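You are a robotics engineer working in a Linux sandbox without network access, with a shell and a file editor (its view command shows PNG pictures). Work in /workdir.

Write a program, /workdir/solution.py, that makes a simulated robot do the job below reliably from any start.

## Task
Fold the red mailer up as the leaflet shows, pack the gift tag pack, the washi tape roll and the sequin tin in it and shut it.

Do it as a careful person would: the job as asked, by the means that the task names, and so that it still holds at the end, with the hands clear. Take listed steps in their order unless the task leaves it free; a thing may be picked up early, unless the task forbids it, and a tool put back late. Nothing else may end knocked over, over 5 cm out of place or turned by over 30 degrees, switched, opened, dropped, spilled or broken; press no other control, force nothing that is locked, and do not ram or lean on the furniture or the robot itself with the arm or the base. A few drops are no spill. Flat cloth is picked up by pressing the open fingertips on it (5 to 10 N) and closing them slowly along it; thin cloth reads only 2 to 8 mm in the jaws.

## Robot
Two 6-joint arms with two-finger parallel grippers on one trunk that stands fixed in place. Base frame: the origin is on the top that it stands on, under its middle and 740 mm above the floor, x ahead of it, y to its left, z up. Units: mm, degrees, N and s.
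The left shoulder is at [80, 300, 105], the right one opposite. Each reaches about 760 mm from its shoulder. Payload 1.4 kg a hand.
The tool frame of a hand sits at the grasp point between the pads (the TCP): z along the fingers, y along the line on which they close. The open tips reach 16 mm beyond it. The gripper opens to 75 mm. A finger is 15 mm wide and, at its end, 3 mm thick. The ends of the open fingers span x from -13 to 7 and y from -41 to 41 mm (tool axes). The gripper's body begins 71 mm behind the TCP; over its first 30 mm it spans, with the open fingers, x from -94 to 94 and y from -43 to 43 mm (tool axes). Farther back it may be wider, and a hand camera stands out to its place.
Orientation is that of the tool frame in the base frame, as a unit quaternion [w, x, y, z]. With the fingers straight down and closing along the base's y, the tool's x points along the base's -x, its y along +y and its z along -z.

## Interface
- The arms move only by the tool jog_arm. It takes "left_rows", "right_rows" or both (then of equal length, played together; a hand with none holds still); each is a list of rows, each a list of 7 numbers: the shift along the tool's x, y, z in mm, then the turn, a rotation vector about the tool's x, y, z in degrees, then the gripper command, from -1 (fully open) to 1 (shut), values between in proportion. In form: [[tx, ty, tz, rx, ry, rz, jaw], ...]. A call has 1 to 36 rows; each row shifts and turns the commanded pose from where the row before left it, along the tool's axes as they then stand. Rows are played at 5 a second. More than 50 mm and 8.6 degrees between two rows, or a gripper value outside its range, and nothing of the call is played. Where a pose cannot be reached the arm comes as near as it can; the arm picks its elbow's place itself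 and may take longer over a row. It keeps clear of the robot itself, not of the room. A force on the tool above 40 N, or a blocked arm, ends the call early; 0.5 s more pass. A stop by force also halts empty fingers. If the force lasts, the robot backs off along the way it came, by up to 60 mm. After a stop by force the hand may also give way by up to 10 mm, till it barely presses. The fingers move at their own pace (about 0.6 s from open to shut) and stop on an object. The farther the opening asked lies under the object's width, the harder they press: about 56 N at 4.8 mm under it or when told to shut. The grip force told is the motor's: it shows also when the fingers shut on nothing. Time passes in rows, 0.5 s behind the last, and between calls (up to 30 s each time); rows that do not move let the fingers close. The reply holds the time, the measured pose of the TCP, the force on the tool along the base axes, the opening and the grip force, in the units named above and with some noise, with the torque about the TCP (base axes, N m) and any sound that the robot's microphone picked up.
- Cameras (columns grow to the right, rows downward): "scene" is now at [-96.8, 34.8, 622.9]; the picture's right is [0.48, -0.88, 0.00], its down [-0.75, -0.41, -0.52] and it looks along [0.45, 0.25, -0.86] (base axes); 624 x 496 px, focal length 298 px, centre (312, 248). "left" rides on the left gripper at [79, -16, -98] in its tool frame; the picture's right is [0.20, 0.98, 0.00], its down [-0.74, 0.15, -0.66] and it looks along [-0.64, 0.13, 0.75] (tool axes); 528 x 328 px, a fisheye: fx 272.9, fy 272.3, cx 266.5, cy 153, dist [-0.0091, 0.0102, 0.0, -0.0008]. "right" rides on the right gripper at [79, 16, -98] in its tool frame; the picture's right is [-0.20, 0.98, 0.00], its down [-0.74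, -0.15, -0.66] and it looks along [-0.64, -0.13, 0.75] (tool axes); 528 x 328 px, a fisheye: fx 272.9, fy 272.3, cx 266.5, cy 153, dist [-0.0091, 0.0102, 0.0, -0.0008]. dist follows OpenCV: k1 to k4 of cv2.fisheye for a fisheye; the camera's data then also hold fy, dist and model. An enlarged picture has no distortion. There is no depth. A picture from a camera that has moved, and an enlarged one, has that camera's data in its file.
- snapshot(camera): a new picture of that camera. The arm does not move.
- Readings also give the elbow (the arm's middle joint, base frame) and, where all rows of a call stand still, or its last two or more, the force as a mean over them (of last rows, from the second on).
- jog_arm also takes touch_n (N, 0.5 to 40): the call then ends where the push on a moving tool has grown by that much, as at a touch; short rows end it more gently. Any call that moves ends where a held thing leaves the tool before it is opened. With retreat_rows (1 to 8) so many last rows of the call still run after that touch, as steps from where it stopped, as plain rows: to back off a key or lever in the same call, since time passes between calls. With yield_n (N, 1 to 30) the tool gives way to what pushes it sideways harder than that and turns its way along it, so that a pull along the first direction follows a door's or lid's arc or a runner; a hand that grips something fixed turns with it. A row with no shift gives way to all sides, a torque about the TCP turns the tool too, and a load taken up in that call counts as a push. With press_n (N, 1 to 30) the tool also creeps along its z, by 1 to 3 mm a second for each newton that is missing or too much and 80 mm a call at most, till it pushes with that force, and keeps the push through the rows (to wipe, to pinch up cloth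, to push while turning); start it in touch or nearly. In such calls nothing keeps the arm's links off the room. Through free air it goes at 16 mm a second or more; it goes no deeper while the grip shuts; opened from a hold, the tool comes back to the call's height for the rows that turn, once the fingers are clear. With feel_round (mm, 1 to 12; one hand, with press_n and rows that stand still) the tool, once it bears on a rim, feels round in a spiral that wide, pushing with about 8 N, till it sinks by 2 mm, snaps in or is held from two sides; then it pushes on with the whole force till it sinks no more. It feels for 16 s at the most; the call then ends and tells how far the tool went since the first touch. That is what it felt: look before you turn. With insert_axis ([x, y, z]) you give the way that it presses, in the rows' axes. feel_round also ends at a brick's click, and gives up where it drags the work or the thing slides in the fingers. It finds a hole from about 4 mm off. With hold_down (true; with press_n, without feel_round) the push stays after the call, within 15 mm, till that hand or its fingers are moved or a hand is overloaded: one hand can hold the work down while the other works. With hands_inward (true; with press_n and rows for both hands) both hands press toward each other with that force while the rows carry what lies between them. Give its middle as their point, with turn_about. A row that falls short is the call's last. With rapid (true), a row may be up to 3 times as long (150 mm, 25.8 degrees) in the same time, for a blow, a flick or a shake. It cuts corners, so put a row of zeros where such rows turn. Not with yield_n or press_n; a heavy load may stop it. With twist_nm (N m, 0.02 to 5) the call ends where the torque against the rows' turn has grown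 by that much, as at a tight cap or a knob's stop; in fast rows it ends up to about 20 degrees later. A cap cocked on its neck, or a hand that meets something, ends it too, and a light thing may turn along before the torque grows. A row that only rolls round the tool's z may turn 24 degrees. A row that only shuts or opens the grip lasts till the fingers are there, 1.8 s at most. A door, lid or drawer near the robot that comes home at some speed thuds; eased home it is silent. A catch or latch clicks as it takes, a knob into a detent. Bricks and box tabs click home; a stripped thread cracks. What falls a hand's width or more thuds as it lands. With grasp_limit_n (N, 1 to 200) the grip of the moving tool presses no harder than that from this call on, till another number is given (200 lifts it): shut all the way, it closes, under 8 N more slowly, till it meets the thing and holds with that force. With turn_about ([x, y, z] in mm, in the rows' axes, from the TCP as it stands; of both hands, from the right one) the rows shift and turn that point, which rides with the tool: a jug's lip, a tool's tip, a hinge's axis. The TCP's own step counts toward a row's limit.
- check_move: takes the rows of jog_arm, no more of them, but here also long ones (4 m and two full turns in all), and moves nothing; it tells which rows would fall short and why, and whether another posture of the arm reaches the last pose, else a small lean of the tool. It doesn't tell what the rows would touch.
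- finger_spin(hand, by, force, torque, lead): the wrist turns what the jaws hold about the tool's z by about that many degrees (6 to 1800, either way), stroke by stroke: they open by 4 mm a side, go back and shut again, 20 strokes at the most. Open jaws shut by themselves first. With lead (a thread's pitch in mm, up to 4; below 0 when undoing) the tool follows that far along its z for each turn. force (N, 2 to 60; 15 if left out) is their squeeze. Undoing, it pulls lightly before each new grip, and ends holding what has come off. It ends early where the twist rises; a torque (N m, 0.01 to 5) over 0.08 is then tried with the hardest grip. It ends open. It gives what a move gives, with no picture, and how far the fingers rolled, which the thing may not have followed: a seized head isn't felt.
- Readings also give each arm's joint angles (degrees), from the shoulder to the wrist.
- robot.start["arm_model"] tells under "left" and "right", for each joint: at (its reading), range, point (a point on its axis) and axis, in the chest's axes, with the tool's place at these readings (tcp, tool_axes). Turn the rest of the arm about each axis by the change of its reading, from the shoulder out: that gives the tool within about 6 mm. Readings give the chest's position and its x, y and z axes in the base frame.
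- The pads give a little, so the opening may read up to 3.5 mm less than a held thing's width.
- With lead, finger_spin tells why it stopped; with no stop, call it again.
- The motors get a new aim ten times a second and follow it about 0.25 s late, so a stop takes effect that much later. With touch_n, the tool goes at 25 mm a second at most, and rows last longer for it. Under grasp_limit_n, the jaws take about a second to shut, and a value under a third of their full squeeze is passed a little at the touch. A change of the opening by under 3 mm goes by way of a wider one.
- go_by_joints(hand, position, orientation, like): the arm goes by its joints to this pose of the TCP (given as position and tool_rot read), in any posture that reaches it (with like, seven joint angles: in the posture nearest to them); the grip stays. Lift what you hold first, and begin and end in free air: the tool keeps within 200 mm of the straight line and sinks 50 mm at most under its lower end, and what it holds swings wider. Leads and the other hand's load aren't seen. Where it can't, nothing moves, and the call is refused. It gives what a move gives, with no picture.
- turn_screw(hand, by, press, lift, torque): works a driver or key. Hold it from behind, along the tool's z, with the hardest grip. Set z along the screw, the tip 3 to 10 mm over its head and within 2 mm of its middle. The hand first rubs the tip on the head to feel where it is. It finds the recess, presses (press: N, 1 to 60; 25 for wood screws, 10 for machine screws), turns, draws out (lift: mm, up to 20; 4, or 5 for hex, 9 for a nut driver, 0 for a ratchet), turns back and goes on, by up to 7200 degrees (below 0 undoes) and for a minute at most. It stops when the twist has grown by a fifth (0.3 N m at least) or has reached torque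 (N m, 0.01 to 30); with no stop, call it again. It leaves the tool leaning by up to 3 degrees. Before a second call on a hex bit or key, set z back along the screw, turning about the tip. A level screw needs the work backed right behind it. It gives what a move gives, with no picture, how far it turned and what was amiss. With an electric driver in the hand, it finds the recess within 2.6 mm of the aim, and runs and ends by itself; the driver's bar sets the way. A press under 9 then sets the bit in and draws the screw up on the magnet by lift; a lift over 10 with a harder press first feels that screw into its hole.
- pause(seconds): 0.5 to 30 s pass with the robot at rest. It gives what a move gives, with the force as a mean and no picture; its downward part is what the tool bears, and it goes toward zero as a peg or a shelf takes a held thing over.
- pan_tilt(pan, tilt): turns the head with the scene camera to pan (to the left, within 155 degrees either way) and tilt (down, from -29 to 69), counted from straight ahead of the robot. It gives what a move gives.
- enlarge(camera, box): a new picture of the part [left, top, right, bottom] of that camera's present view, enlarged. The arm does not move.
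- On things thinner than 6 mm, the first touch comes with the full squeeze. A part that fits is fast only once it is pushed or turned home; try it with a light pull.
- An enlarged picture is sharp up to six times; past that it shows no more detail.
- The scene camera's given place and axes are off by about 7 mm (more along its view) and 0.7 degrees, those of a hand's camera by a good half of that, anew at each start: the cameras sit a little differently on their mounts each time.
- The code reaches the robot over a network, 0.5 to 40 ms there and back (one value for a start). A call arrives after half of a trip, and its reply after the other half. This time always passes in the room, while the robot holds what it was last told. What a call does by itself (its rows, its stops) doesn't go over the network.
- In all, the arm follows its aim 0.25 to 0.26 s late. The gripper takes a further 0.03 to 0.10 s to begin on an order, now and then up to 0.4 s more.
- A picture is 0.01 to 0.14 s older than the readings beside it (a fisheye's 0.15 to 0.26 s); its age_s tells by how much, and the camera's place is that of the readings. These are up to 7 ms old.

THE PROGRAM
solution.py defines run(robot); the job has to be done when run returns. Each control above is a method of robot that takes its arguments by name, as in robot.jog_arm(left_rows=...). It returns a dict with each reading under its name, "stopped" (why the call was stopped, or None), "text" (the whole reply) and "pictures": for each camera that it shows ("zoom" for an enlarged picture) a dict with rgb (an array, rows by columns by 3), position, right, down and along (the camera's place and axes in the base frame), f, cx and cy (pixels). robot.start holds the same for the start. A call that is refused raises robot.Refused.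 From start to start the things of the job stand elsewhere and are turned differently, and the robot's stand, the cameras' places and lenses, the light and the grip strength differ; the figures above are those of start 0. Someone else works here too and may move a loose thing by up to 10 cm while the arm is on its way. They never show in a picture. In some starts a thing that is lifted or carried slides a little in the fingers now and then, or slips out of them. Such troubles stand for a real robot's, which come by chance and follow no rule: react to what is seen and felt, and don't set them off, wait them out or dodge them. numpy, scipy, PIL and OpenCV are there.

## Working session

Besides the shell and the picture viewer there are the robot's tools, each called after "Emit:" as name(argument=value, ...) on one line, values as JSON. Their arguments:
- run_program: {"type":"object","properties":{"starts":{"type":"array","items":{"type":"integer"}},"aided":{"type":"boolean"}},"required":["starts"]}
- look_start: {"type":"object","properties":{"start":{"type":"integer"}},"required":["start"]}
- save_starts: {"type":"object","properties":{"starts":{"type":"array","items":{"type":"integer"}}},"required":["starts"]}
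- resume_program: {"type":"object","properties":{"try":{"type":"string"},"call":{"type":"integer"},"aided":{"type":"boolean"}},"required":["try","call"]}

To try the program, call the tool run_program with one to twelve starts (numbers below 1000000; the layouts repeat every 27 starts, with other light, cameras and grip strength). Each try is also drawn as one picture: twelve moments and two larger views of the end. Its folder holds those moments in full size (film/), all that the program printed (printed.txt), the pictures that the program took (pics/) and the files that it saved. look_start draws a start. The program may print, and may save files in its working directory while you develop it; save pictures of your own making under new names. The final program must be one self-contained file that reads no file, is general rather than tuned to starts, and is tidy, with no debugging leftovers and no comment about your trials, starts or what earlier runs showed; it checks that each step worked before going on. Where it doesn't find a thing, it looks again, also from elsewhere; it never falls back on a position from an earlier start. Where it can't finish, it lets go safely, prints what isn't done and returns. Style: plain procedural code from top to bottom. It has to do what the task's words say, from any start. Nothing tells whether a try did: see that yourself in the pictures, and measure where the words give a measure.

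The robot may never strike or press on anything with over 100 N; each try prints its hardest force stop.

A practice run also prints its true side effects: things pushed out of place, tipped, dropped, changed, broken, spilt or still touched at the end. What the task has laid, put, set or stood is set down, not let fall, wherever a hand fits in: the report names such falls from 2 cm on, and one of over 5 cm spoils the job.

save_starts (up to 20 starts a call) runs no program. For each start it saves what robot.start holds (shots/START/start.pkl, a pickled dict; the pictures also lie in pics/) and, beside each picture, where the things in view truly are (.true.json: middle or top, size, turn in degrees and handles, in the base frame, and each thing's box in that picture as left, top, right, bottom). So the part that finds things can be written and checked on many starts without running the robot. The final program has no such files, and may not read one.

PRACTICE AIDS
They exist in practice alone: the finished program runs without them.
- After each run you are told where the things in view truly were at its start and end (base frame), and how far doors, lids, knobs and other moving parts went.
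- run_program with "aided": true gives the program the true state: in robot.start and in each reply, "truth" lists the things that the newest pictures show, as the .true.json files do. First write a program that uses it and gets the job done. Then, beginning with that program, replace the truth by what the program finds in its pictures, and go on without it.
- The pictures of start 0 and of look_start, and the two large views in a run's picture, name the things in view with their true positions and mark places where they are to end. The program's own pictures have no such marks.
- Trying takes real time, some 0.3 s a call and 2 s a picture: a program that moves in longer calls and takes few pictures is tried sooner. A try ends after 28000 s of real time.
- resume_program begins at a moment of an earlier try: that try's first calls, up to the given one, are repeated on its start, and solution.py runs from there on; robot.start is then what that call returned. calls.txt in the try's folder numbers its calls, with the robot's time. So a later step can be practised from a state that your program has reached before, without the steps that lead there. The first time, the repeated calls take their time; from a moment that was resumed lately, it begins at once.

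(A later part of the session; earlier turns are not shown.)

```bash
cd /workdir; cat > my/ends.py <<'E'
import sys,glob,os
from PIL import Image, ImageDraw
ds=sorted(glob.glob(f'/workdir/runs/{sys.argv[1]}_start*'),key=lambda d:int(d.split('start')[1]))
W,H=260,207
im=Image.new('RGB',(W*6,H*((len(ds)+2)//3)))
for i,d in enumerate(ds):
    fs=sorted(glob.glob(d+'/pics/*_zoom.png'))
    for k,f in enumerate([fs[-3],fs[-1]] if len(fs)>3 else []):
        a=Image.open(f).convert('RGB'); a=a.crop((60,40,564,440)); a.thumbnail((W,H)); o=((i%3*2+k)*W,i//3*H); im.paste(a,o); ImageDraw.Draw(im).text((o[0]+4,o[1]+4),d.split('_')[-1],fill='blue')
im.save('/tmp/pm.png')
E
python3 my/ends.py 092
```

```text
(no output)
```

View /tmp/pm.png

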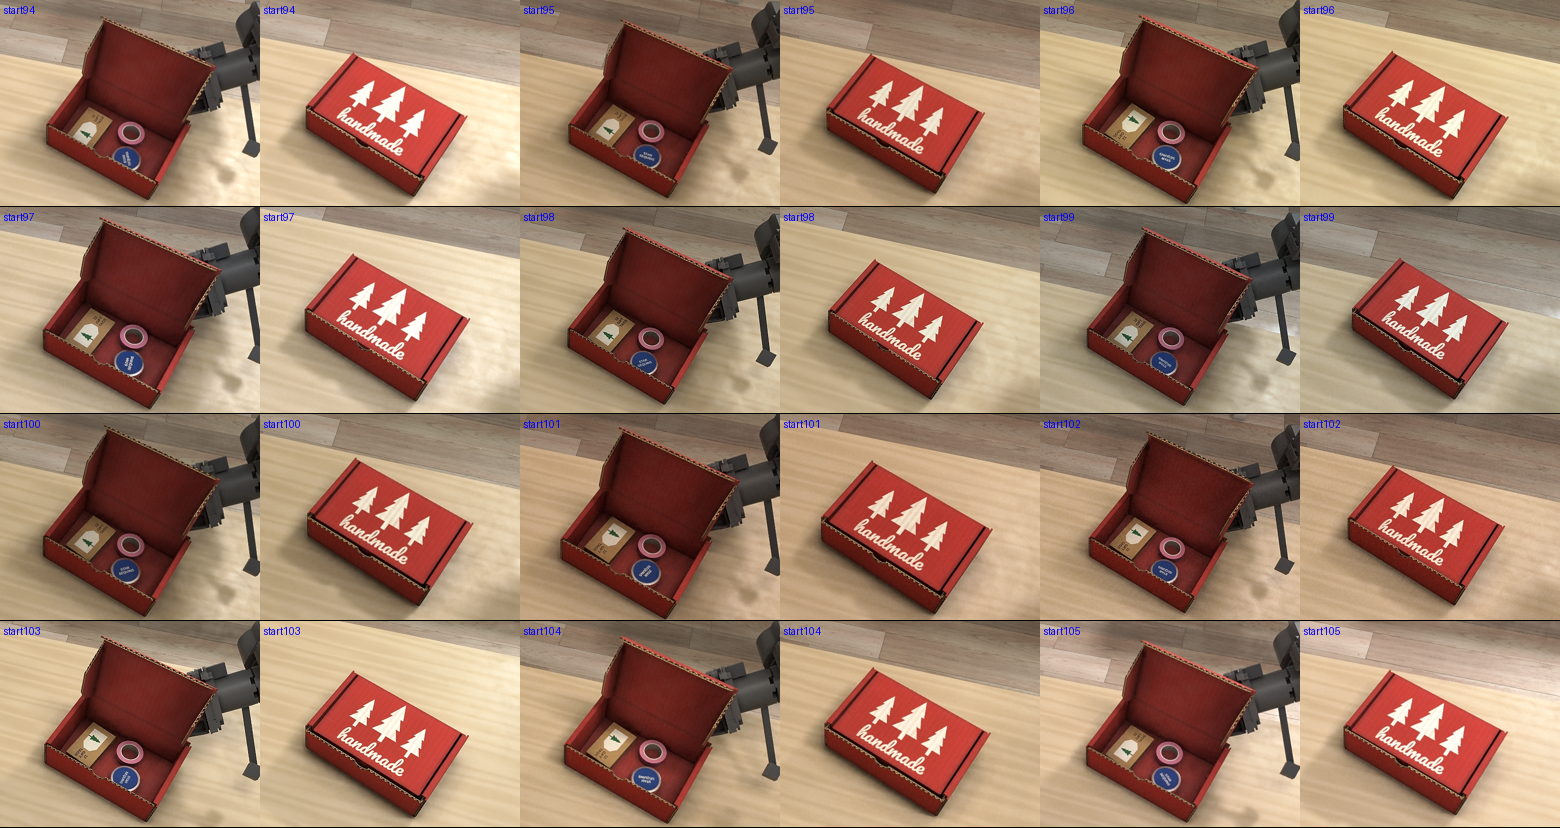

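```bash
cd /workdir && cmp final.py solution.py && cmp final.py final_v2.py && wc solution.py && ls runs | tail -3
```

```text
  2374  14373 102566 solution.py
092_start97
092_start98
092_start99
```

Emit:
run_program(starts=[106,107,108,109,110,111,112,113,114,115,116,117])

```text
start 106: the program ran to its end; ended at 950 s after 519 calls; force stops 0; side effects: none; picture: runs/093_start106/film.png
truly, at the start (base frame, mm): red mailer middle [260.0, 184.0, 2.0], turned 114.0 degrees; gift tag pack middle [113.0, 477.0, 14.0], turned 167.0 degrees; red mailer inside top [257.0, 182.0, 3.0], turned 114.0 degrees; washi tape roll middle [137.0, 564.0, 14.0], turned 164.0 degrees; sequin tin middle [162.0, 651.0, 14.0], turned 164.0 degrees; red mailer front wall middle [346.0, 222.0, 2.0], turned to 0.0 degrees (shut 90.0, open 0.0); red mailer right front ear middle [295.0, 334.0, 2.0], turned to -0.0 degrees (shut 90.0, open 0.0); red mailer left front ear middle [395.0, 110.0, 2.0], turned to -0.0 degrees (shut 90.0, open 0.0); red mailer right outer wall middle [207.0, 304.0, 2.0], turned to 0.0 degrees (shut 90.0, open 0.0); red mailer right wall top middle [192.0, 336.0, 2.0], turned to 0.0 degrees (shut 90.0, open 0.0); red mailer right inner wall middle [178.0, 369.0, 2.0], turned to 0.0 degrees (shut 90.0, open 0.0); red mailer left outer wall middle [314.0, 64.0, 2.0], turned to 0.0 degrees (shut 90.0, open 0.0); red mailer back wall middle [174.0, 146.0, 2.0], turned to -0.0 degrees (shut 90.0, open 0.0); red mailer left wall top middle [328.0, 32.0, 2.0], turned to 0.0 degrees (shut 90.0, open 0.0); red mailer right back ear middle [126.0, 258.0, 2.0], turned to 0.0 degrees (shut 90.0, open 0.0); red mailer left inner wall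 middle [343.0, -1.0, 2.0], turned to 0.0 degrees (shut 90.0, open 0.0)
truly, at the end (base frame, mm): red mailer middle [268.0, -8.0, 2.0], turned -110.0 degrees; red mailer inside top [271.0, -10.0, 3.0], turned -110.0 degrees; red mailer right wall top middle [234.0, -98.0, 67.0], turned to 83.2 degrees (shut 90.0, open 0.0); red mailer right outer wall middle [233.0, -101.0, 34.0], turned to 89.6 degrees (shut 90.0, open 0.0); red mailer left front ear middle [266.0, 94.0, 35.0], turned to 89.5 degrees (shut 90.0, open 0.0); red mailer left wall top middle [301.0, 81.0, 67.0], turned to 87.2 degrees (shut 90.0, open 0.0); red mailer right inner wall middle [236.0, -94.0, 35.0], turned to 96.1 degrees (shut 90.0, open 0.0); red mailer right lid wing middle [238.0, -89.0, 40.0], turned to 92.8 degrees (shut 90.0, open 0.0); red mailer left outer wall middle [302.0, 84.0, 34.0], turned to 89.6 degrees (shut 90.0, open 0.0); red mailer left inner wall middle [299.0, 77.0, 35.0], turned to 92.2 degrees (shut 90.0, open 0.0); red mailer left lid wing middle [298.0, 72.0, 40.0], turned to 91.6 degrees (shut 90.0, open 0.0); red mailer right front ear middle [199.0, -85.0, 35.0], turned to 89.5 degrees (shut 90.0, open 0.0); red mailer back wall middle [325.0, -30.0, 34.0], turned to 91.2 degrees (shut 90.0, open 0.0); red mailer lid middle [268.0, -8.0, 64.0], turned to 90.9 degrees (shut 90.0, open 0.0); red mailer front wall middle [207.0, 14.0, 34.0], turned to 84.2 degrees (shut 90.0, open 0.0); red mailer tuck flap middle [212.0, 12.0, 33.0], turned to 88.5 degrees (shut 90.0, open 0.0)
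truly, parts that move: red mailer front wall turns from 90 (shut) to 0 (open) degrees: 0 at the start, 0 to 90.4 on the way, 84.2 at the end; red mailer right front ear turns from 90 (shut) to 0 (open) degrees: -0 at the start, -0 to 164.8 on the way, 89.5 at the end; red mailer left front ear turns from 90 (shut) to 0 (open) degrees: -0 at the start, -0 to 165.7 on the way, 89.5 at the end; red mailer right outer wall turns from 90 (shut) to 0 (open) degrees: 0 at the start, 0 to 90.6 on the way, 89.6 at the end; red mailer right wall top turns from 90 (shut) to 0 (open) degrees: 0 at the start, 0 to 98.8 on the way, 83.2 at the end; red mailer right inner wall turns from 90 (shut) to 0 (open) degrees: 0 at the start, 0 to 109.6 on the way, 96.1 at the end; red mailer left outer wall turns from 90 (shut) to 0 (open) degrees: 0 at the start, 0 to 90.5 on the way, 89.6 at the end; red mailer back wall turns from 90 (shut) to 0 (open) degrees: -0 at the start, -0.1 to 146.4 on the way, 91.2 at the end
The mailer is folded, packed and shut.

start 107: the program ran to its end; ended at 931 s after 512 calls; force stops 0; side effects: none; picture: runs/093_start107/film.png
truly, at the start (base frame, mm): red mailer middle [212.0, 82.0, 2.0], turned 102.0 degrees; gift tag pack middle [173.0, 612.0, 14.0], turned -42.0 degrees; red mailer inside top [208.0, 81.0, 3.0], turned 102.0 degrees; washi tape roll middle [109.0, 549.0, 14.0], turned -45.0 degrees; sequin tin middle [45.0, 486.0, 14.0], turned -45.0 degrees; red mailer right front ear middle [276.0, 221.0, 2.0], turned to -0.0 degrees (shut 90.0, open 0.0); red mailer front wall middle [304.0, 102.0, 2.0], turned to 0.0 degrees (shut 90.0, open 0.0); red mailer right wall top middle [176.0, 245.0, 2.0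], turned to 0.0 degrees (shut 90.0, open 0.0); red mailer right inner wall middle [169.0, 280.0, 2.0], turned to 0.0 degrees (shut 90.0, open 0.0); red mailer right outer wall middle [184.0, 210.0, 2.0], turned to 0.0 degrees (shut 90.0, open 0.0); red mailer left inner wall middle [255.0, -115.0, 2.0], turned to 0.0 degrees (shut 90.0, open 0.0); red mailer left wall top middle [248.0, -81.0, 2.0], turned to 0.0 degrees (shut 90.0, open 0.0); red mailer left front ear middle [329.0, -18.0, 2.0], turned to -0.0 degrees (shut 90.0, open 0.0); red mailer left outer wall middle [240.0, -46.0, 2.0], turned to 0.0 degrees (shut 90.0, open 0.0); red mailer right back ear middle [95.0, 182.0, 2.0], turned to 0.0 degrees (shut 90.0, open 0.0); red mailer left back ear middle [147.0, -57.0, 2.0], turned to 0.0 degrees (shut 90.0, open 0.0)
truly, at the end (base frame, mm): red mailer middle [279.0, -14.0, 2.0], turned -111.0 degrees; red mailer inside top [282.0, -15.0, 3.0], turned -111.0 degrees; red mailer right wall top middle [245.0, -103.0, 67.0], turned to 83.2 degrees (shut 90.0, open 0.0); red mailer right outer wall middle [244.0, -106.0, 34.0], turned to 89.6 degrees (shut 90.0, open 0.0); red mailer right inner wall middle [246.0, -99.0, 35.0], turned to 96.1 degrees (shut 90.0, open 0.0); red mailer right lid wing middle [248.0, -94.0, 40.0], turned to 92.6 degrees (shut 90.0, open 0.0); red mailer left front ear middle [277.0, 88.0, 35.0], turned to 89.7 degrees (shut 90.0, open 0.0); red mailer left wall top middle [312.0, 75.0, 67.0], turned to 83.2 degrees (shut 90.0, open 0.0); red mailer left outer wall middle [313.0, 78.0, 34.0], turned to 89.6 degrees (shut 90.0, open 0.0); red mailer left inner wall middle [311.0, 72.0, 35.0], turned to 96.1 degrees (shut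 90.0, open 0.0); red mailer right front ear middle [210.0, -90.0, 35.0], turned to 89.8 degrees (shut 90.0, open 0.0); red mailer left lid wing middle [309.0, 66.0, 40.0], turned to 93.0 degrees (shut 90.0, open 0.0); red mailer back wall middle [335.0, -35.0, 34.0], turned to 91.2 degrees (shut 90.0, open 0.0); red mailer lid middle [279.0, -14.0, 64.0], turned to 91.0 degrees (shut 90.0, open 0.0); red mailer front wall middle [218.0, 9.0, 34.0], turned to 83.9 degrees (shut 90.0, open 0.0); red mailer tuck flap middle [223.0, 7.0, 33.0], turned to 88.5 degrees (shut 90.0, open 0.0)
truly, parts that move: red mailer right front ear turns from 90 (shut) to 0 (open) degrees: -0 at the start, -0 to 167 on the way, 89.8 at the end; red mailer front wall turns from 90 (shut) to 0 (open) degrees: 0 at the start, 0 to 90.6 on the way, 83.9 at the end; red mailer right wall top turns from 90 (shut) to 0 (open) degrees: 0 at the start, -0.1 to 99.1 on the way, 83.2 at the end; red mailer right inner wall turns from 90 (shut) to 0 (open) degrees: 0 at the start, 0 to 110.2 on the way, 96.1 at the end; red mailer right outer wall turns from 90 (shut) to 0 (open) degrees: 0 at the start, 0 to 90.6 on the way, 89.6 at the end; red mailer left inner wall turns from 90 (shut) to 0 (open) degrees: 0 at the start, 0 to 110.8 on the way, 96.1 at the end; red mailer left wall top turns from 90 (shut) to 0 (open) degrees: 0 at the start, -0.1 to 98.9 on the way, 83.2 at the end; red mailer left front ear turns from 90 (shut) to 0 (open) degrees: -0 at the start, -0 to 163.5 on the way, 89.7 at the end
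The mailer is folded, packed and shut.

start 108: the program ran to its end; ended at 958 s after 525 calls; force stops 0; side effects: none; picture: runs/093_start108/film.png
truly, at the start (base frame, mm): red mailer middle [210.0, 154.0, 2.0], turned 111.0 degrees; gift tag pack middle [198.0, 640.0, 14.0], turned 37.0 degrees; red mailer inside top [206.0, 153.0, 3.0], turned 111.0 degrees; washi tape roll middle [248.0, 565.0, 14.0], turned 34.0 degrees; sequin tin middle [299.0, 491.0, 14.0], turned 34.0 degrees; red mailer right front ear middle [252.0, 302.0, 2.0], turned to -0.0 degrees (shut 90.0, open 0.0); red mailer front wall middle [297.0, 188.0, 2.0], turned to 0.0 degrees (shut 90.0, open 0.0); red mailer left front ear middle [340.0, 73.0, 2.0], turned to -0.0 degrees (shut 90.0, open 0.0); red mailer right outer wall middle [163.0, 276.0, 2.0], turned to 0.0 degrees (shut 90.0, open 0.0); red mailer left inner wall middle [282.0, -35.0, 2.0], turned to 0.0 degrees (shut 90.0, open 0.0); red mailer left outer wall middle [257.0, 32.0, 2.0], turned to 0.0 degrees (shut 90.0, open 0.0); small kit board middle [248.0, 565.0, 3.0], turned 34.0 degrees; red mailer left wall top middle [269.0, -2.0, 2.0], turned to 0.0 degrees (shut 90.0, open 0.0); red mailer right back ear middle [79.0, 235.0, 2.0], turned to 0.0 degrees (shut 90.0, open 0.0); red mailer back wall middle [122.0, 120.0, 2.0], turned to -0.0 degrees (shut 90.0, open 0.0); red mailer left back ear middle [167.0, 7.0, 2.0], turned to 0.0 degrees (shut 90.0, open 0.0)
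truly, at the end (base frame, mm): red mailer middle [275.0, -7.0, 2.0], turned -110.0 degrees; red mailer inside top [279.0, -8.0, 3.0], turned -110.0 degrees; red mailer right wall top middle [242.0, -96.0, 67.0], turned to 84.2 degrees (shut 90.0, open 0.0); red mailer right outer wall middle [241.0, -99.0, 34.0], turned to 89.6 degrees (shut 90.0, open 0.0); red mailer right inner wall middle [244.0, -92.0, 35.0], turned to 95.2 degrees (shut 90.0, open 0.0); red mailer left wall top middle [308.0, 83.0, 67.0], turned to 85.0 degrees (shut 90.0, open 0.0); red mailer right lid wing middle [246.0, -88.0, 40.0], turned to 90.9 degrees (shut 90.0, open 0.0); red mailer left outer wall middle [309.0, 86.0, 34.0], turned to 89.6 degrees (shut 90.0, open 0.0); red mailer left inner wall middle [307.0, 79.0, 35.0], turned to 94.3 degrees (shut 90.0, open 0.0); red mailer right front ear middle [210.0, -84.0, 34.0], turned to 89.6 degrees (shut 90.0, open 0.0); red mailer left lid wing middle [305.0, 73.0, 40.0], turned to 94.4 degrees (shut 90.0, open 0.0); red mailer back wall middle [332.0, -28.0, 34.0], turned to 91.2 degrees (shut 90.0, open 0.0); small kit board middle [251.0, 569.0, 3.0], turned 34.0 degrees; red mailer lid middle [275.0, -7.0, 64.0], turned to 91.0 degrees (shut 90.0, open 0.0); red mailer front wall middle [217.0, 15.0, 34.0], turned to 88.2 degrees (shut 90.0, open 0.0); red mailer tuck flap middle [220.0, 14.0, 33.0], turned to 88.6 degrees (shut 90.0, open 0.0)
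truly, parts that move: red mailer right front ear turns from 90 (shut) to 0 (open) degrees: -0 at the start, -0 to 167 on the way, 89.6 at the end; red mailer front wall turns from 90 (shut) to 0 (open) degrees: 0 at the start, 0 to 91.1 on the way, 88.2 at the end; red mailer left front ear turns from 90 (shut) to 0 (open) degrees: -0 at the start, -0 to 169.3 on the way, 89.6 at the end; red mailer right outer wall turns from 90 (shut) to 0 (open) degrees: 0 at the start, 0 to 90.6 on the way, 89.6 at the end; red mailer left inner wall turns from 90 (shut) to 0 (open) degrees: 0 at the start, 0 to 109.2 on the way, 94.3 at the end; red mailer left outer wall turns from 90 (shut) to 0 (open) degrees: 0 at the start, 0 to 90.6 on the way, 89.6 at the end; red mailer left wall top turns from 90 (shut) to 0 (open) degrees: 0 at the start, 0 to 98.7 on the way, 85 at the end; red mailer right back ear turns from 90 (shut) to 0 (open) degrees: 0 at the start, -28.8 to 154 on the way, 89.6 at the end
The mailer is folded, packed and shut.

start 109: the program ran to its end; ended at 1107 s after 579 calls; force stops 0; side effects: none; picture: runs/093_start109/film.png
truly, at the start (base frame, mm): red mailer middle [278.0, 143.0, 2.0], turned 99.0 degrees; gift tag pack middle [236.0, 537.0, 14.0], turned -76.0 degrees; red mailer inside top [274.0, 142.0, 3.0], turned 99.0 degrees; washi tape roll middle [147.0, 520.0, 14.0], turned -79.0 degrees; sequin tin middle [59.0, 502.0, 14.0], turned -79.0 degrees; red mailer right front ear middle [350.0, 279.0, 2.0], turned to -0.0 degrees (shut 90.0, open 0.0); red mailer front wall middle [371.0, 158.0, 2.0], turned to 0.0 degrees (shut 90.0, open 0.0); red mailer right outer wall middle [257.0, 272.0, 2.0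], turned to 0.0 degrees (shut 90.0, open 0.0); red mailer right wall top middle [251.0, 308.0, 2.0], turned to 0.0 degrees (shut 90.0, open 0.0); red mailer right inner wall middle [246.0, 343.0, 2.0], turned to 0.0 degrees (shut 90.0, open 0.0); red mailer right back ear middle [167.0, 249.0, 2.0], turned to 0.0 degrees (shut 90.0, open 0.0); red mailer left inner wall middle [311.0, -56.0, 2.0], turned to 0.0 degrees (shut 90.0, open 0.0); red mailer left front ear middle [389.0, 37.0, 2.0], turned to -0.0 degrees (shut 90.0, open 0.0); red mailer back wall middle [185.0, 128.0, 2.0], turned to -0.0 degrees (shut 90.0, open 0.0); red mailer left wall top middle [305.0, -22.0, 2.0], turned to 0.0 degrees (shut 90.0, open 0.0); red mailer left outer wall middle [299.0, 14.0, 2.0], turned to 0.0 degrees (shut 90.0, open 0.0)
truly, at the end (base frame, mm): red mailer middle [263.0, -12.0, 2.0], turned -114.0 degrees; red mailer inside top [266.0, -13.0, 3.0], turned -114.0 degrees; red mailer right wall top middle [224.0, -99.0, 67.0], turned to 81.7 degrees (shut 90.0, open 0.0); red mailer left front ear middle [267.0, 90.0, 35.0], turned to 89.6 degrees (shut 90.0, open 0.0); red mailer left wall top middle [301.0, 76.0, 67.0], turned to 90.0 degrees (shut 90.0, open 0.0); red mailer right outer wall middle [223.0, -102.0, 34.0], turned to 89.6 degrees (shut 90.0, open 0.0); red mailer right inner wall middle [226.0, -95.0, 36.0], turned to 97.6 degrees (shut 90.0, open 0.0); red mailer right lid wing middle [228.0, -91.0, 40.0], turned to 91.0 degrees (shut 90.0, open 0.0); red mailer left outer wall middle [303.0, 79.0, 34.0], turned to 89.6 degrees (shut 90.0, open 0.0); red mailer left inner wall middle [300.0, 72.0, 35.0], turned to 89.4 degrees (shut 90.0, open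 0.0); red mailer left lid wing middle [298.0, 66.0, 40.0], turned to 94.1 degrees (shut 90.0, open 0.0); red mailer right front ear middle [190.0, -84.0, 35.0], turned to 89.6 degrees (shut 90.0, open 0.0); red mailer back wall middle [318.0, -36.0, 34.0], turned to 91.2 degrees (shut 90.0, open 0.0); small kit board middle [151.0, 524.0, 3.0], turned -78.0 degrees; red mailer lid middle [263.0, -12.0, 64.0], turned to 91.0 degrees (shut 90.0, open 0.0); red mailer front wall middle [204.0, 15.0, 34.0], turned to 84.4 degrees (shut 90.0, open 0.0)
truly, parts that move: red mailer right front ear turns from 90 (shut) to 0 (open) degrees: -0 at the start, -0 to 162.9 on the way, 89.6 at the end; red mailer front wall turns from 90 (shut) to 0 (open) degrees: 0 at the start, 0 to 92.2 on the way, 84.4 at the end; red mailer right outer wall turns from 90 (shut) to 0 (open) degrees: 0 at the start, 0 to 90.5 on the way, 89.6 at the end; red mailer right wall top turns from 90 (shut) to 0 (open) degrees: 0 at the start, 0 to 82.8 on the way, 81.7 at the end; red mailer right inner wall turns from 90 (shut) to 0 (open) degrees: 0 at the start, 0 to 115.9 on the way, 97.6 at the end; red mailer right back ear turns from 90 (shut) to 0 (open) degrees: 0 at the start, -43.2 to 135.9 on the way, 89.6 at the end; red mailer left inner wall turns from 90 (shut) to 0 (open) degrees: 0 at the start, 0 to 110.5 on the way, 89.4 at the end; red mailer left front ear turns from 90 (shut) to 0 (open) degrees: -0 at the start, -0 to 168.4 on the way, 89.6 at the end
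The mailer is folded, packed and shut.

start 110: the program ran to its end; ended at 947 s after 514 calls; force stops 0; side effects: none; picture: runs/093_start110/film.png
truly, at the start (base frame, mm): red mailer middle [231.0, 154.0, 2.0], turned 89.0 degrees; gift tag pack middle [265.0, 661.0, 14.0], turned -44.0 degrees; red mailer inside top [227.0, 154.0, 3.0], turned 89.0 degrees; washi tape roll middle [199.0, 600.0, 14.0], turned -47.0 degrees; sequin tin middle [133.0, 538.0, 14.0], turned -47.0 degrees; red mailer right front ear middle [325.0, 275.0, 2.0], turned to -0.0 degrees (shut 90.0, open 0.0); red mailer front wall middle [325.0, 153.0, 2.0], turned to 0.0 degrees (shut 90.0, open 0.0); red mailer right outer wall middle [233.0, 285.0, 2.0], turned to 0.0 degrees (shut 90.0, open 0.0); red mailer right wall top middle [233.0, 320.0, 2.0], turned to 0.0 degrees (shut 90.0, open 0.0); red mailer right inner wall middle [234.0, 356.0, 2.0], turned to 0.0 degrees (shut 90.0, open 0.0); red mailer right back ear middle [140.0, 277.0, 2.0], turned to 0.0 degrees (shut 90.0, open 0.0); red mailer left front ear middle [323.0, 30.0, 2.0], turned to -0.0 degrees (shut 90.0, open 0.0); red mailer back wall middle [137.0, 155.0, 2.0], turned to -0.0 degrees (shut 90.0, open 0.0); red mailer left inner wall middle [229.0, -49.0, 2.0], turned to 0.0 degrees (shut 90.0, open 0.0); red mailer left outer wall middle [230.0, 23.0, 2.0], turned to 0.0 degrees (shut 90.0, open 0.0); red mailer left wall top middle [230.0, -13.0, 2.0], turned to 0.0 degrees (shut 90.0, open 0.0)
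truly, at the end (base frame, mm): red mailer middle [267.0, -11.0, 2.0], turned -112.0 degrees; red mailer inside top [271.0, -13.0, 3.0], turned -112.0 degrees; red mailer right wall top middle [232.0, -100.0, 67.0], turned to 89.3 degrees (shut 90.0, open 0.0); red mailer right outer wall middle [231.0, -103.0, 34.0], turned to 89.6 degrees (shut 90.0, open 0.0); red mailer right inner wall middle [233.0, -96.0, 35.0], turned to 90.1 degrees (shut 90.0, open 0.0); red mailer right lid wing middle [236.0, -92.0, 40.0], turned to 91.6 degrees (shut 90.0, open 0.0); red mailer left front ear middle [268.0, 91.0, 35.0], turned to 89.6 degrees (shut 90.0, open 0.0); red mailer left wall top middle [302.0, 77.0, 67.0], turned to 82.1 degrees (shut 90.0, open 0.0); red mailer left outer wall middle [303.0, 80.0, 34.0], turned to 89.6 degrees (shut 90.0, open 0.0); red mailer left inner wall middle [301.0, 74.0, 35.0], turned to 97.2 degrees (shut 90.0, open 0.0); red mailer right front ear middle [197.0, -86.0, 35.0], turned to 89.6 degrees (shut 90.0, open 0.0); red mailer left lid wing middle [299.0, 68.0, 40.0], turned to 93.9 degrees (shut 90.0, open 0.0); red mailer back wall middle [324.0, -34.0, 34.0], turned to 91.2 degrees (shut 90.0, open 0.0); red mailer lid middle [267.0, -11.0, 64.0], turned to 91.0 degrees (shut 90.0, open 0.0); red mailer front wall middle [207.0, 13.0, 34.0], turned to 84.3 degrees (shut 90.0, open 0.0); red mailer tuck flap middle [212.0, 11.0, 33.0], turned to 88.5 degrees (shut 90.0, open 0.0)
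truly, parts that move: red mailer right front ear turns from 90 (shut) to 0 (open) degrees: -0 at the start, -0 to 166.9 on the way, 89.6 at the end; red mailer front wall turns from 90 (shut) to 0 (open) degrees: 0 at the start, 0 to 91.1 on the way, 84.3 at the end; red mailer right outer wall turns from 90 (shut) to 0 (open) degrees: 0 at the start, -0.1 to 90.6 on the way, 89.6 at the end; red mailer right wall top turns from 90 (shut) to 0 (open) degrees: 0 at the start, -0.1 to 98.5 on the way, 89.3 at the end; red mailer right inner wall turns from 90 (shut) to 0 (open) degrees: 0 at the start, 0 to 110.5 on the way, 90.1 at the end; red mailer right back ear turns from 90 (shut) to 0 (open) degrees: 0 at the start, -28.6 to 157.8 on the way, 89.6 at the end; red mailer left front ear turns from 90 (shut) to 0 (open) degrees: -0 at the start, -0 to 163.6 on the way, 89.6 at the end; red mailer back wall turns from 90 (shut) to 0 (open) degrees: -0 at the start, -0.1 to 147.3 on the way, 91.2 at the end
The mailer is folded, packed and shut.

start 111: the program ran to its end; ended at 945 s after 510 calls; force stops 0; side effects: none; picture: runs/093_start111/film.png
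truly, at the start (base frame, mm): red mailer middle [182.0, 140.0, 2.0], turned 92.0 degrees; gift tag pack middle [15.0, 564.0, 14.0], turned 92.0 degrees; red mailer inside top [178.0, 140.0, 3.0], turned 92.0 degrees; washi tape roll middle [105.0, 562.0, 14.0], turned 89.0 degrees; sequin tin middle [195.0, 560.0, 14.0], turned 89.0 degrees; red mailer right front ear middle [270.0, 266.0, 2.0], turned to -0.0 degrees (shut 90.0, open 0.0); red mailer front wall middle [275.0, 144.0, 2.0], turned to 0.0 degrees (shut 90.0, open 0.0); red mailer right outer wall middle [177.0, 271.0, 2.0], turned to 0.0 degrees (shut 90.0, open 0.0); red mailer right wall top middle [176.0, 307.0, 2.0], turned to 0.0 degrees (shut 90.0, open 0.0); red mailer right inner wall middle [175.0, 342.0, 2.0], turned to 0.0 degrees (shut 90.0, open 0.0); red mailer left front ear middle [279.0, 21.0, 2.0], turned to -0.0 degrees (shut 90.0, open 0.0); red mailer right back ear middle [85.0, 260.0, 2.0], turned to 0.0 degrees (shut 90.0, open 0.0); red mailer left inner wall middle [189.0, -62.0, 2.0], turned to 0.0 degrees (shut 90.0, open 0.0); red mailer left wall top middle [187.0, -26.0, 2.0], turned to 0.0 degrees (shut 90.0, open 0.0); red mailer back wall middle [88.0, 137.0, 2.0], turned to -0.0 degrees (shut 90.0, open 0.0); red mailer left outer wall middle [186.0, 9.0, 2.0], turned to 0.0 degrees (shut 90.0, open 0.0)
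truly, at the end (base frame, mm): red mailer middle [277.0, -10.0, 2.0], turned -112.0 degrees; red mailer inside top [281.0, -11.0, 3.0], turned -112.0 degrees; red mailer right wall top middle [242.0, -98.0, 67.0], turned to 82.5 degrees (shut 90.0, open 0.0); red mailer right outer wall middle [241.0, -101.0, 34.0], turned to 89.6 degrees (shut 90.0, open 0.0); red mailer left front ear middle [279.0, 92.0, 35.0], turned to 89.6 degrees (shut 90.0, open 0.0); red mailer right inner wall middle [244.0, -95.0, 35.0], turned to 96.8 degrees (shut 90.0, open 0.0); red mailer left wall top middle [313.0, 79.0, 67.0], turned to 83.6 degrees (shut 90.0, open 0.0); red mailer right lid wing middle [246.0, -90.0, 41.0], turned to 93.0 degrees (shut 90.0, open 0.0); red mailer left outer wall middle [314.0, 82.0, 34.0], turned to 89.6 degrees (shut 90.0, open 0.0); red mailer left inner wall middle [311.0, 75.0, 35.0], turned to 95.7 degrees (shut 90.0, open 0.0); red mailer left lid wing middle [309.0, 70.0, 41.0], turned to 92.0 degrees (shut 90.0, open 0.0); red mailer right front ear middle [209.0, -85.0, 35.0], turned to 89.6 degrees (shut 90.0, open 0.0); red mailer back wall middle [334.0, -32.0, 34.0], turned to 91.2 degrees (shut 90.0, open 0.0); red mailer lid middle [278.0, -10.0, 65.0], turned to 89.8 degrees (shut 90.0, open 0.0); red mailer front wall middle [218.0, 14.0, 34.0], turned to 86.1 degrees (shut 90.0, open 0.0); red mailer tuck flap middle [222.0, 12.0, 35.0], turned to 89.6 degrees (shut 90.0, open 0.0)
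truly, parts that move: red mailer right front ear turns from 90 (shut) to 0 (open) degrees: -0 at the start, -0 to 166.3 on the way, 89.6 at the end; red mailer front wall turns from 90 (shut) to 0 (open) degrees: 0 at the start, 0 to 91.1 on the way, 86.1 at the end; red mailer right outer wall turns from 90 (shut) to 0 (open) degrees: 0 at the start, -0.3 to 90.6 on the way, 89.6 at the end; red mailer right wall top turns from 90 (shut) to 0 (open) degrees: 0 at the start, -0.1 to 98.8 on the way, 82.5 at the end; red mailer right inner wall turns from 90 (shut) to 0 (open) degrees: 0 at the start, 0 to 112.1 on the way, 96.8 at the end; red mailer left front ear turns from 90 (shut) to 0 (open) degrees: -0 at the start, -0 to 166.1 on the way, 89.6 at the end; red mailer right back ear turns from 90 (shut) to 0 (open) degrees: 0 at the start, -27.1 to 150.7 on the way, 89.6 at the end; red mailer left inner wall turns from 90 (shut) to 0 (open) degrees: 0 at the start, 0 to 109.4 on the way, 95.7 at the end
The mailer is folded, packed and shut.

start 112: the program ran to its end; ended at 923 s after 502 calls; force stops 0; side effects: none; picture: runs/093_start112/film.png
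truly, at the start (base frame, mm): red mailer middle [290.0, 143.0, 2.0], turned 64.0 degrees; gift tag pack middle [172.0, 461.0, 14.0], turned -135.0 degrees; red mailer inside top [286.0, 144.0, 3.0], turned 64.0 degrees; washi tape roll middle [112.0, 528.0, 14.0], turned -138.0 degrees; sequin tin middle [52.0, 595.0, 14.0], turned -138.0 degrees; red mailer right inner wall middle [377.0, 325.0, 2.0], turned to 0.0 degrees (shut 90.0, open 0.0); red mailer right wall top middle [361.0, 293.0, 2.0], turned to 0.0 degrees (shut 90.0, open 0.0); red mailer right outer wall middle [346.0, 261.0, 2.0], turned to 0.0 degrees (shut 90.0, open 0.0); red mailer right front ear middle [426.0, 213.0, 2.0], turned to -0.0 degrees (shut 90.0, open 0.0); red mailer right back ear middle [259.0, 293.0, 2.0], turned to 0.0 degrees (shut 90.0, open 0.0); red mailer front wall middle [374.0, 102.0, 2.0], turned to 0.0 degrees (shut 90.0, open 0.0); red mailer back wall middle [205.0, 183.0, 2.0], turned to -0.0 degrees (shut 90.0, open 0.0); red mailer right lid wing middle [169.0, 324.0, 2.0], turned to 0.0 degrees (shut 90.0, open 0.0); red mailer lid middle [121.0, 223.0, 2.0], turned to -0.0 degrees (shut 90.0, open 0.0); red mailer left front ear middle [321.0, -8.0, 2.0], turned to -0.0 degrees (shut 90.0, open 0.0); red mailer left outer wall middle [233.0, 24.0, 2.0], turned to 0.0 degrees (shut 90.0, open 0.0)
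truly, at the end (base frame, mm): red mailer middle [272.0, -11.0, 2.0], turned -112.0 degrees; red mailer inside top [275.0, -12.0, 3.0], turned -112.0 degrees; red mailer right wall top middle [236.0, -99.0, 67.0], turned to 83.6 degrees (shut 90.0, open 0.0); red mailer left front ear middle [273.0, 91.0, 35.0], turned to 89.5 degrees (shut 90.0, open 0.0); red mailer left wall top middle [307.0, 77.0, 67.0], turned to 84.1 degrees (shut 90.0, open 0.0); red mailer right outer wall middle [235.0, -102.0, 34.0], turned to 89.6 degrees (shut 90.0, open 0.0); red mailer right inner wall middle [237.0, -96.0, 35.0], turned to 95.7 degrees (shut 90.0, open 0.0); red mailer right lid wing middle [240.0, -91.0, 40.0], turned to 92.8 degrees (shut 90.0, open 0.0); red mailer left outer wall middle [308.0, 80.0, 34.0], turned to 89.6 degrees (shut 90.0, open 0.0); red mailer left inner wall middle [306.0, 74.0, 35.0], turned to 95.3 degrees (shut 90.0, open 0.0); red mailer left lid wing middle [304.0, 68.0, 40.0], turned to 93.3 degrees (shut 90.0, open 0.0); red mailer right front ear middle [201.0, -85.0, 35.0], turned to 89.5 degrees (shut 90.0, open 0.0); red mailer back wall middle [328.0, -34.0, 34.0], turned to 91.2 degrees (shut 90.0, open 0.0); red mailer lid middle [272.0, -11.0, 64.0], turned to 91.0 degrees (shut 90.0, open 0.0); red mailer front wall middle [211.0, 13.0, 34.0], turned to 84.2 degrees (shut 90.0, open 0.0); red mailer tuck flap middle [217.0, 11.0, 33.0], turned to 88.5 degrees (shut 90.0, open 0.0)
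truly, parts that move: red mailer right inner wall turns from 90 (shut) to 0 (open) degrees: 0 at the start, 0 to 110.7 on the way, 95.7 at the end; red mailer right wall top turns from 90 (shut) to 0 (open) degrees: 0 at the start, 0 to 98.8 on the way, 83.6 at the end; red mailer right outer wall turns from 90 (shut) to 0 (open) degrees: 0 at the start, 0 to 90.6 on the way, 89.6 at the end; red mailer right front ear turns from 90 (shut) to 0 (open) degrees: -0 at the start, -0 to 165.9 on the way, 89.5 at the end; red mailer right back ear turns from 90 (shut) to 0 (open) degrees: 0 at the start, -27.9 to 151.4 on the way, 89.6 at the end; red mailer front wall turns from 90 (shut) to 0 (open) degrees: 0 at the start, 0 to 90.3 on the way, 84.2 at the end; red mailer back wall turns from 90 (shut) to 0 (open) degrees: -0 at the start, -0.1 to 147 on the way, 91.2 at the end; red mailer right lid wing turns from 90 (shut) to 0 (open) degrees: 0 at the start, -0.1 to 162.6 on the way, 92.8 at the end
The mailer is folded, packed and shut.

start 113: the program ran to its end; ended at 930 s after 519 calls; force stops 0; side effects: none; picture: runs/093_start113/film.png
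truly, at the start (base frame, mm): red mailer middle [252.0, 156.0, 2.0], turned 66.0 degrees; gift tag pack middle [185.0, 480.0, 14.0], turned -161.0 degrees; red mailer inside top [248.0, 158.0, 3.0], turned 66.0 degrees; washi tape roll middle [161.0, 567.0, 14.0], turned -164.0 degrees; sequin tin middle [137.0, 654.0, 14.0], turned -164.0 degrees; red mailer right front ear middle [387.0, 229.0, 2.0], turned to -0.0 degrees (shut 90.0, open 0.0); red mailer right inner wall middle [335.0, 340.0, 2.0], turned to 0.0 degrees (shut 90.0, open 0.0); red mailer right wall top middle [321.0, 308.0, 2.0], turned to 0.0 degrees (shut 90.0, open 0.0); red mailer right outer wall middle [306.0, 276.0, 2.0], turned to 0.0 degrees (shut 90.0, open 0.0); red mailer right back ear middle [218.0, 306.0, 2.0], turned to 0.0 degrees (shut 90.0, open 0.0); red mailer front wall middle [337.0, 118.0, 2.0], turned to 0.0 degrees (shut 90.0, open 0.0); red mailer back wall middle [166.0, 195.0, 2.0], turned to -0.0 degrees (shut 90.0, open 0.0); red mailer right lid wing middle [127.0, 335.0, 2.0], turned to 0.0 degrees (shut 90.0, open 0.0); red mailer left front ear middle [286.0, 6.0, 2.0], turned to -0.0 degrees (shut 90.0, open 0.0); red mailer lid middle [82.0, 233.0, 2.0], turned to -0.0 degrees (shut 90.0, open 0.0); red mailer left outer wall middle [198.0, 37.0, 2.0], turned to 0.0 degrees (shut 90.0, open 0.0)
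truly, at the end (base frame, mm): red mailer middle [273.0, -12.0, 2.0], turned -110.0 degrees; red mailer right wall top middle [241.0, -101.0, 67.0], turned to 87.2 degrees (shut 90.0, open 0.0); red mailer right outer wall middle [240.0, -104.0, 34.0], turned to 89.6 degrees (shut 90.0, open 0.0); red mailer right inner wall middle [242.0, -98.0, 35.0], turned to 92.1 degrees (shut 90.0, open 0.0); red mailer left wall top middle [305.0, 78.0, 67.0], turned to 83.8 degrees (shut 90.0, open 0.0); red mailer left front ear middle [270.0, 91.0, 35.0], turned to 89.5 degrees (shut 90.0, open 0.0); red mailer right lid wing middle [244.0, -93.0, 40.0], turned to 92.0 degrees (shut 90.0, open 0.0); red mailer left outer wall middle [306.0, 81.0, 34.0], turned to 89.6 degrees (shut 90.0, open 0.0); red mailer left inner wall middle [304.0, 74.0, 35.0], turned to 95.5 degrees (shut 90.0, open 0.0); red mailer right front ear middle [206.0, -88.0, 35.0], turned to 89.6 degrees (shut 90.0, open 0.0); red mailer left lid wing middle [302.0, 69.0, 40.0], turned to 93.7 degrees (shut 90.0, open 0.0); red mailer back wall middle [330.0, -32.0, 34.0], turned to 91.2 degrees (shut 90.0, open 0.0); red mailer lid middle [273.0, -12.0, 64.0], turned to 91.0 degrees (shut 90.0, open 0.0); red mailer front wall middle [212.0, 10.0, 34.0], turned to 84.2 degrees (shut 90.0, open 0.0); red mailer tuck flap middle [217.0, 8.0, 33.0], turned to 88.5 degrees (shut 90.0, open 0.0); small kit board middle [162.0, 571.0, 3.0], turned -164.0 degrees
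truly, parts that move: red mailer right front ear turns from 90 (shut) to 0 (open) degrees: -0 at the start, -0 to 167.1 on the way, 89.6 at the end; red mailer right inner wall turns from 90 (shut) to 0 (open) degrees: 0 at the start, 0 to 110.9 on the way, 92.1 at the end; red mailer right wall top turns from 90 (shut) to 0 (open) degrees: 0 at the start, -0.1 to 98.2 on the way, 87.2 at the end; red mailer right outer wall turns from 90 (shut) to 0 (open) degrees: 0 at the start, -0.2 to 90.6 on the way, 89.6 at the end; red mailer right back ear turns from 90 (shut) to 0 (open) degrees: 0 at the start, -22.4 to 152.8 on the way, 89.6 at the end; red mailer front wall turns from 90 (shut) to 0 (open) degrees: 0 at the start, 0 to 90.7 on the way, 84.2 at the end; red mailer back wall turns from 90 (shut) to 0 (open) degrees: -0 at the start, -0.1 to 144.5 on the way, 91.2 at the end; red mailer right lid wing turns from 90 (shut) to 0 (open) degrees: 0 at the start, -1 to 161.5 on the way, 92 at the end
The mailer is folded, packed and shut.

start 114: the program ran to its end; ended at 950 s after 514 calls; force stops 0; side effects: none; picture: runs/093_start114/film.png
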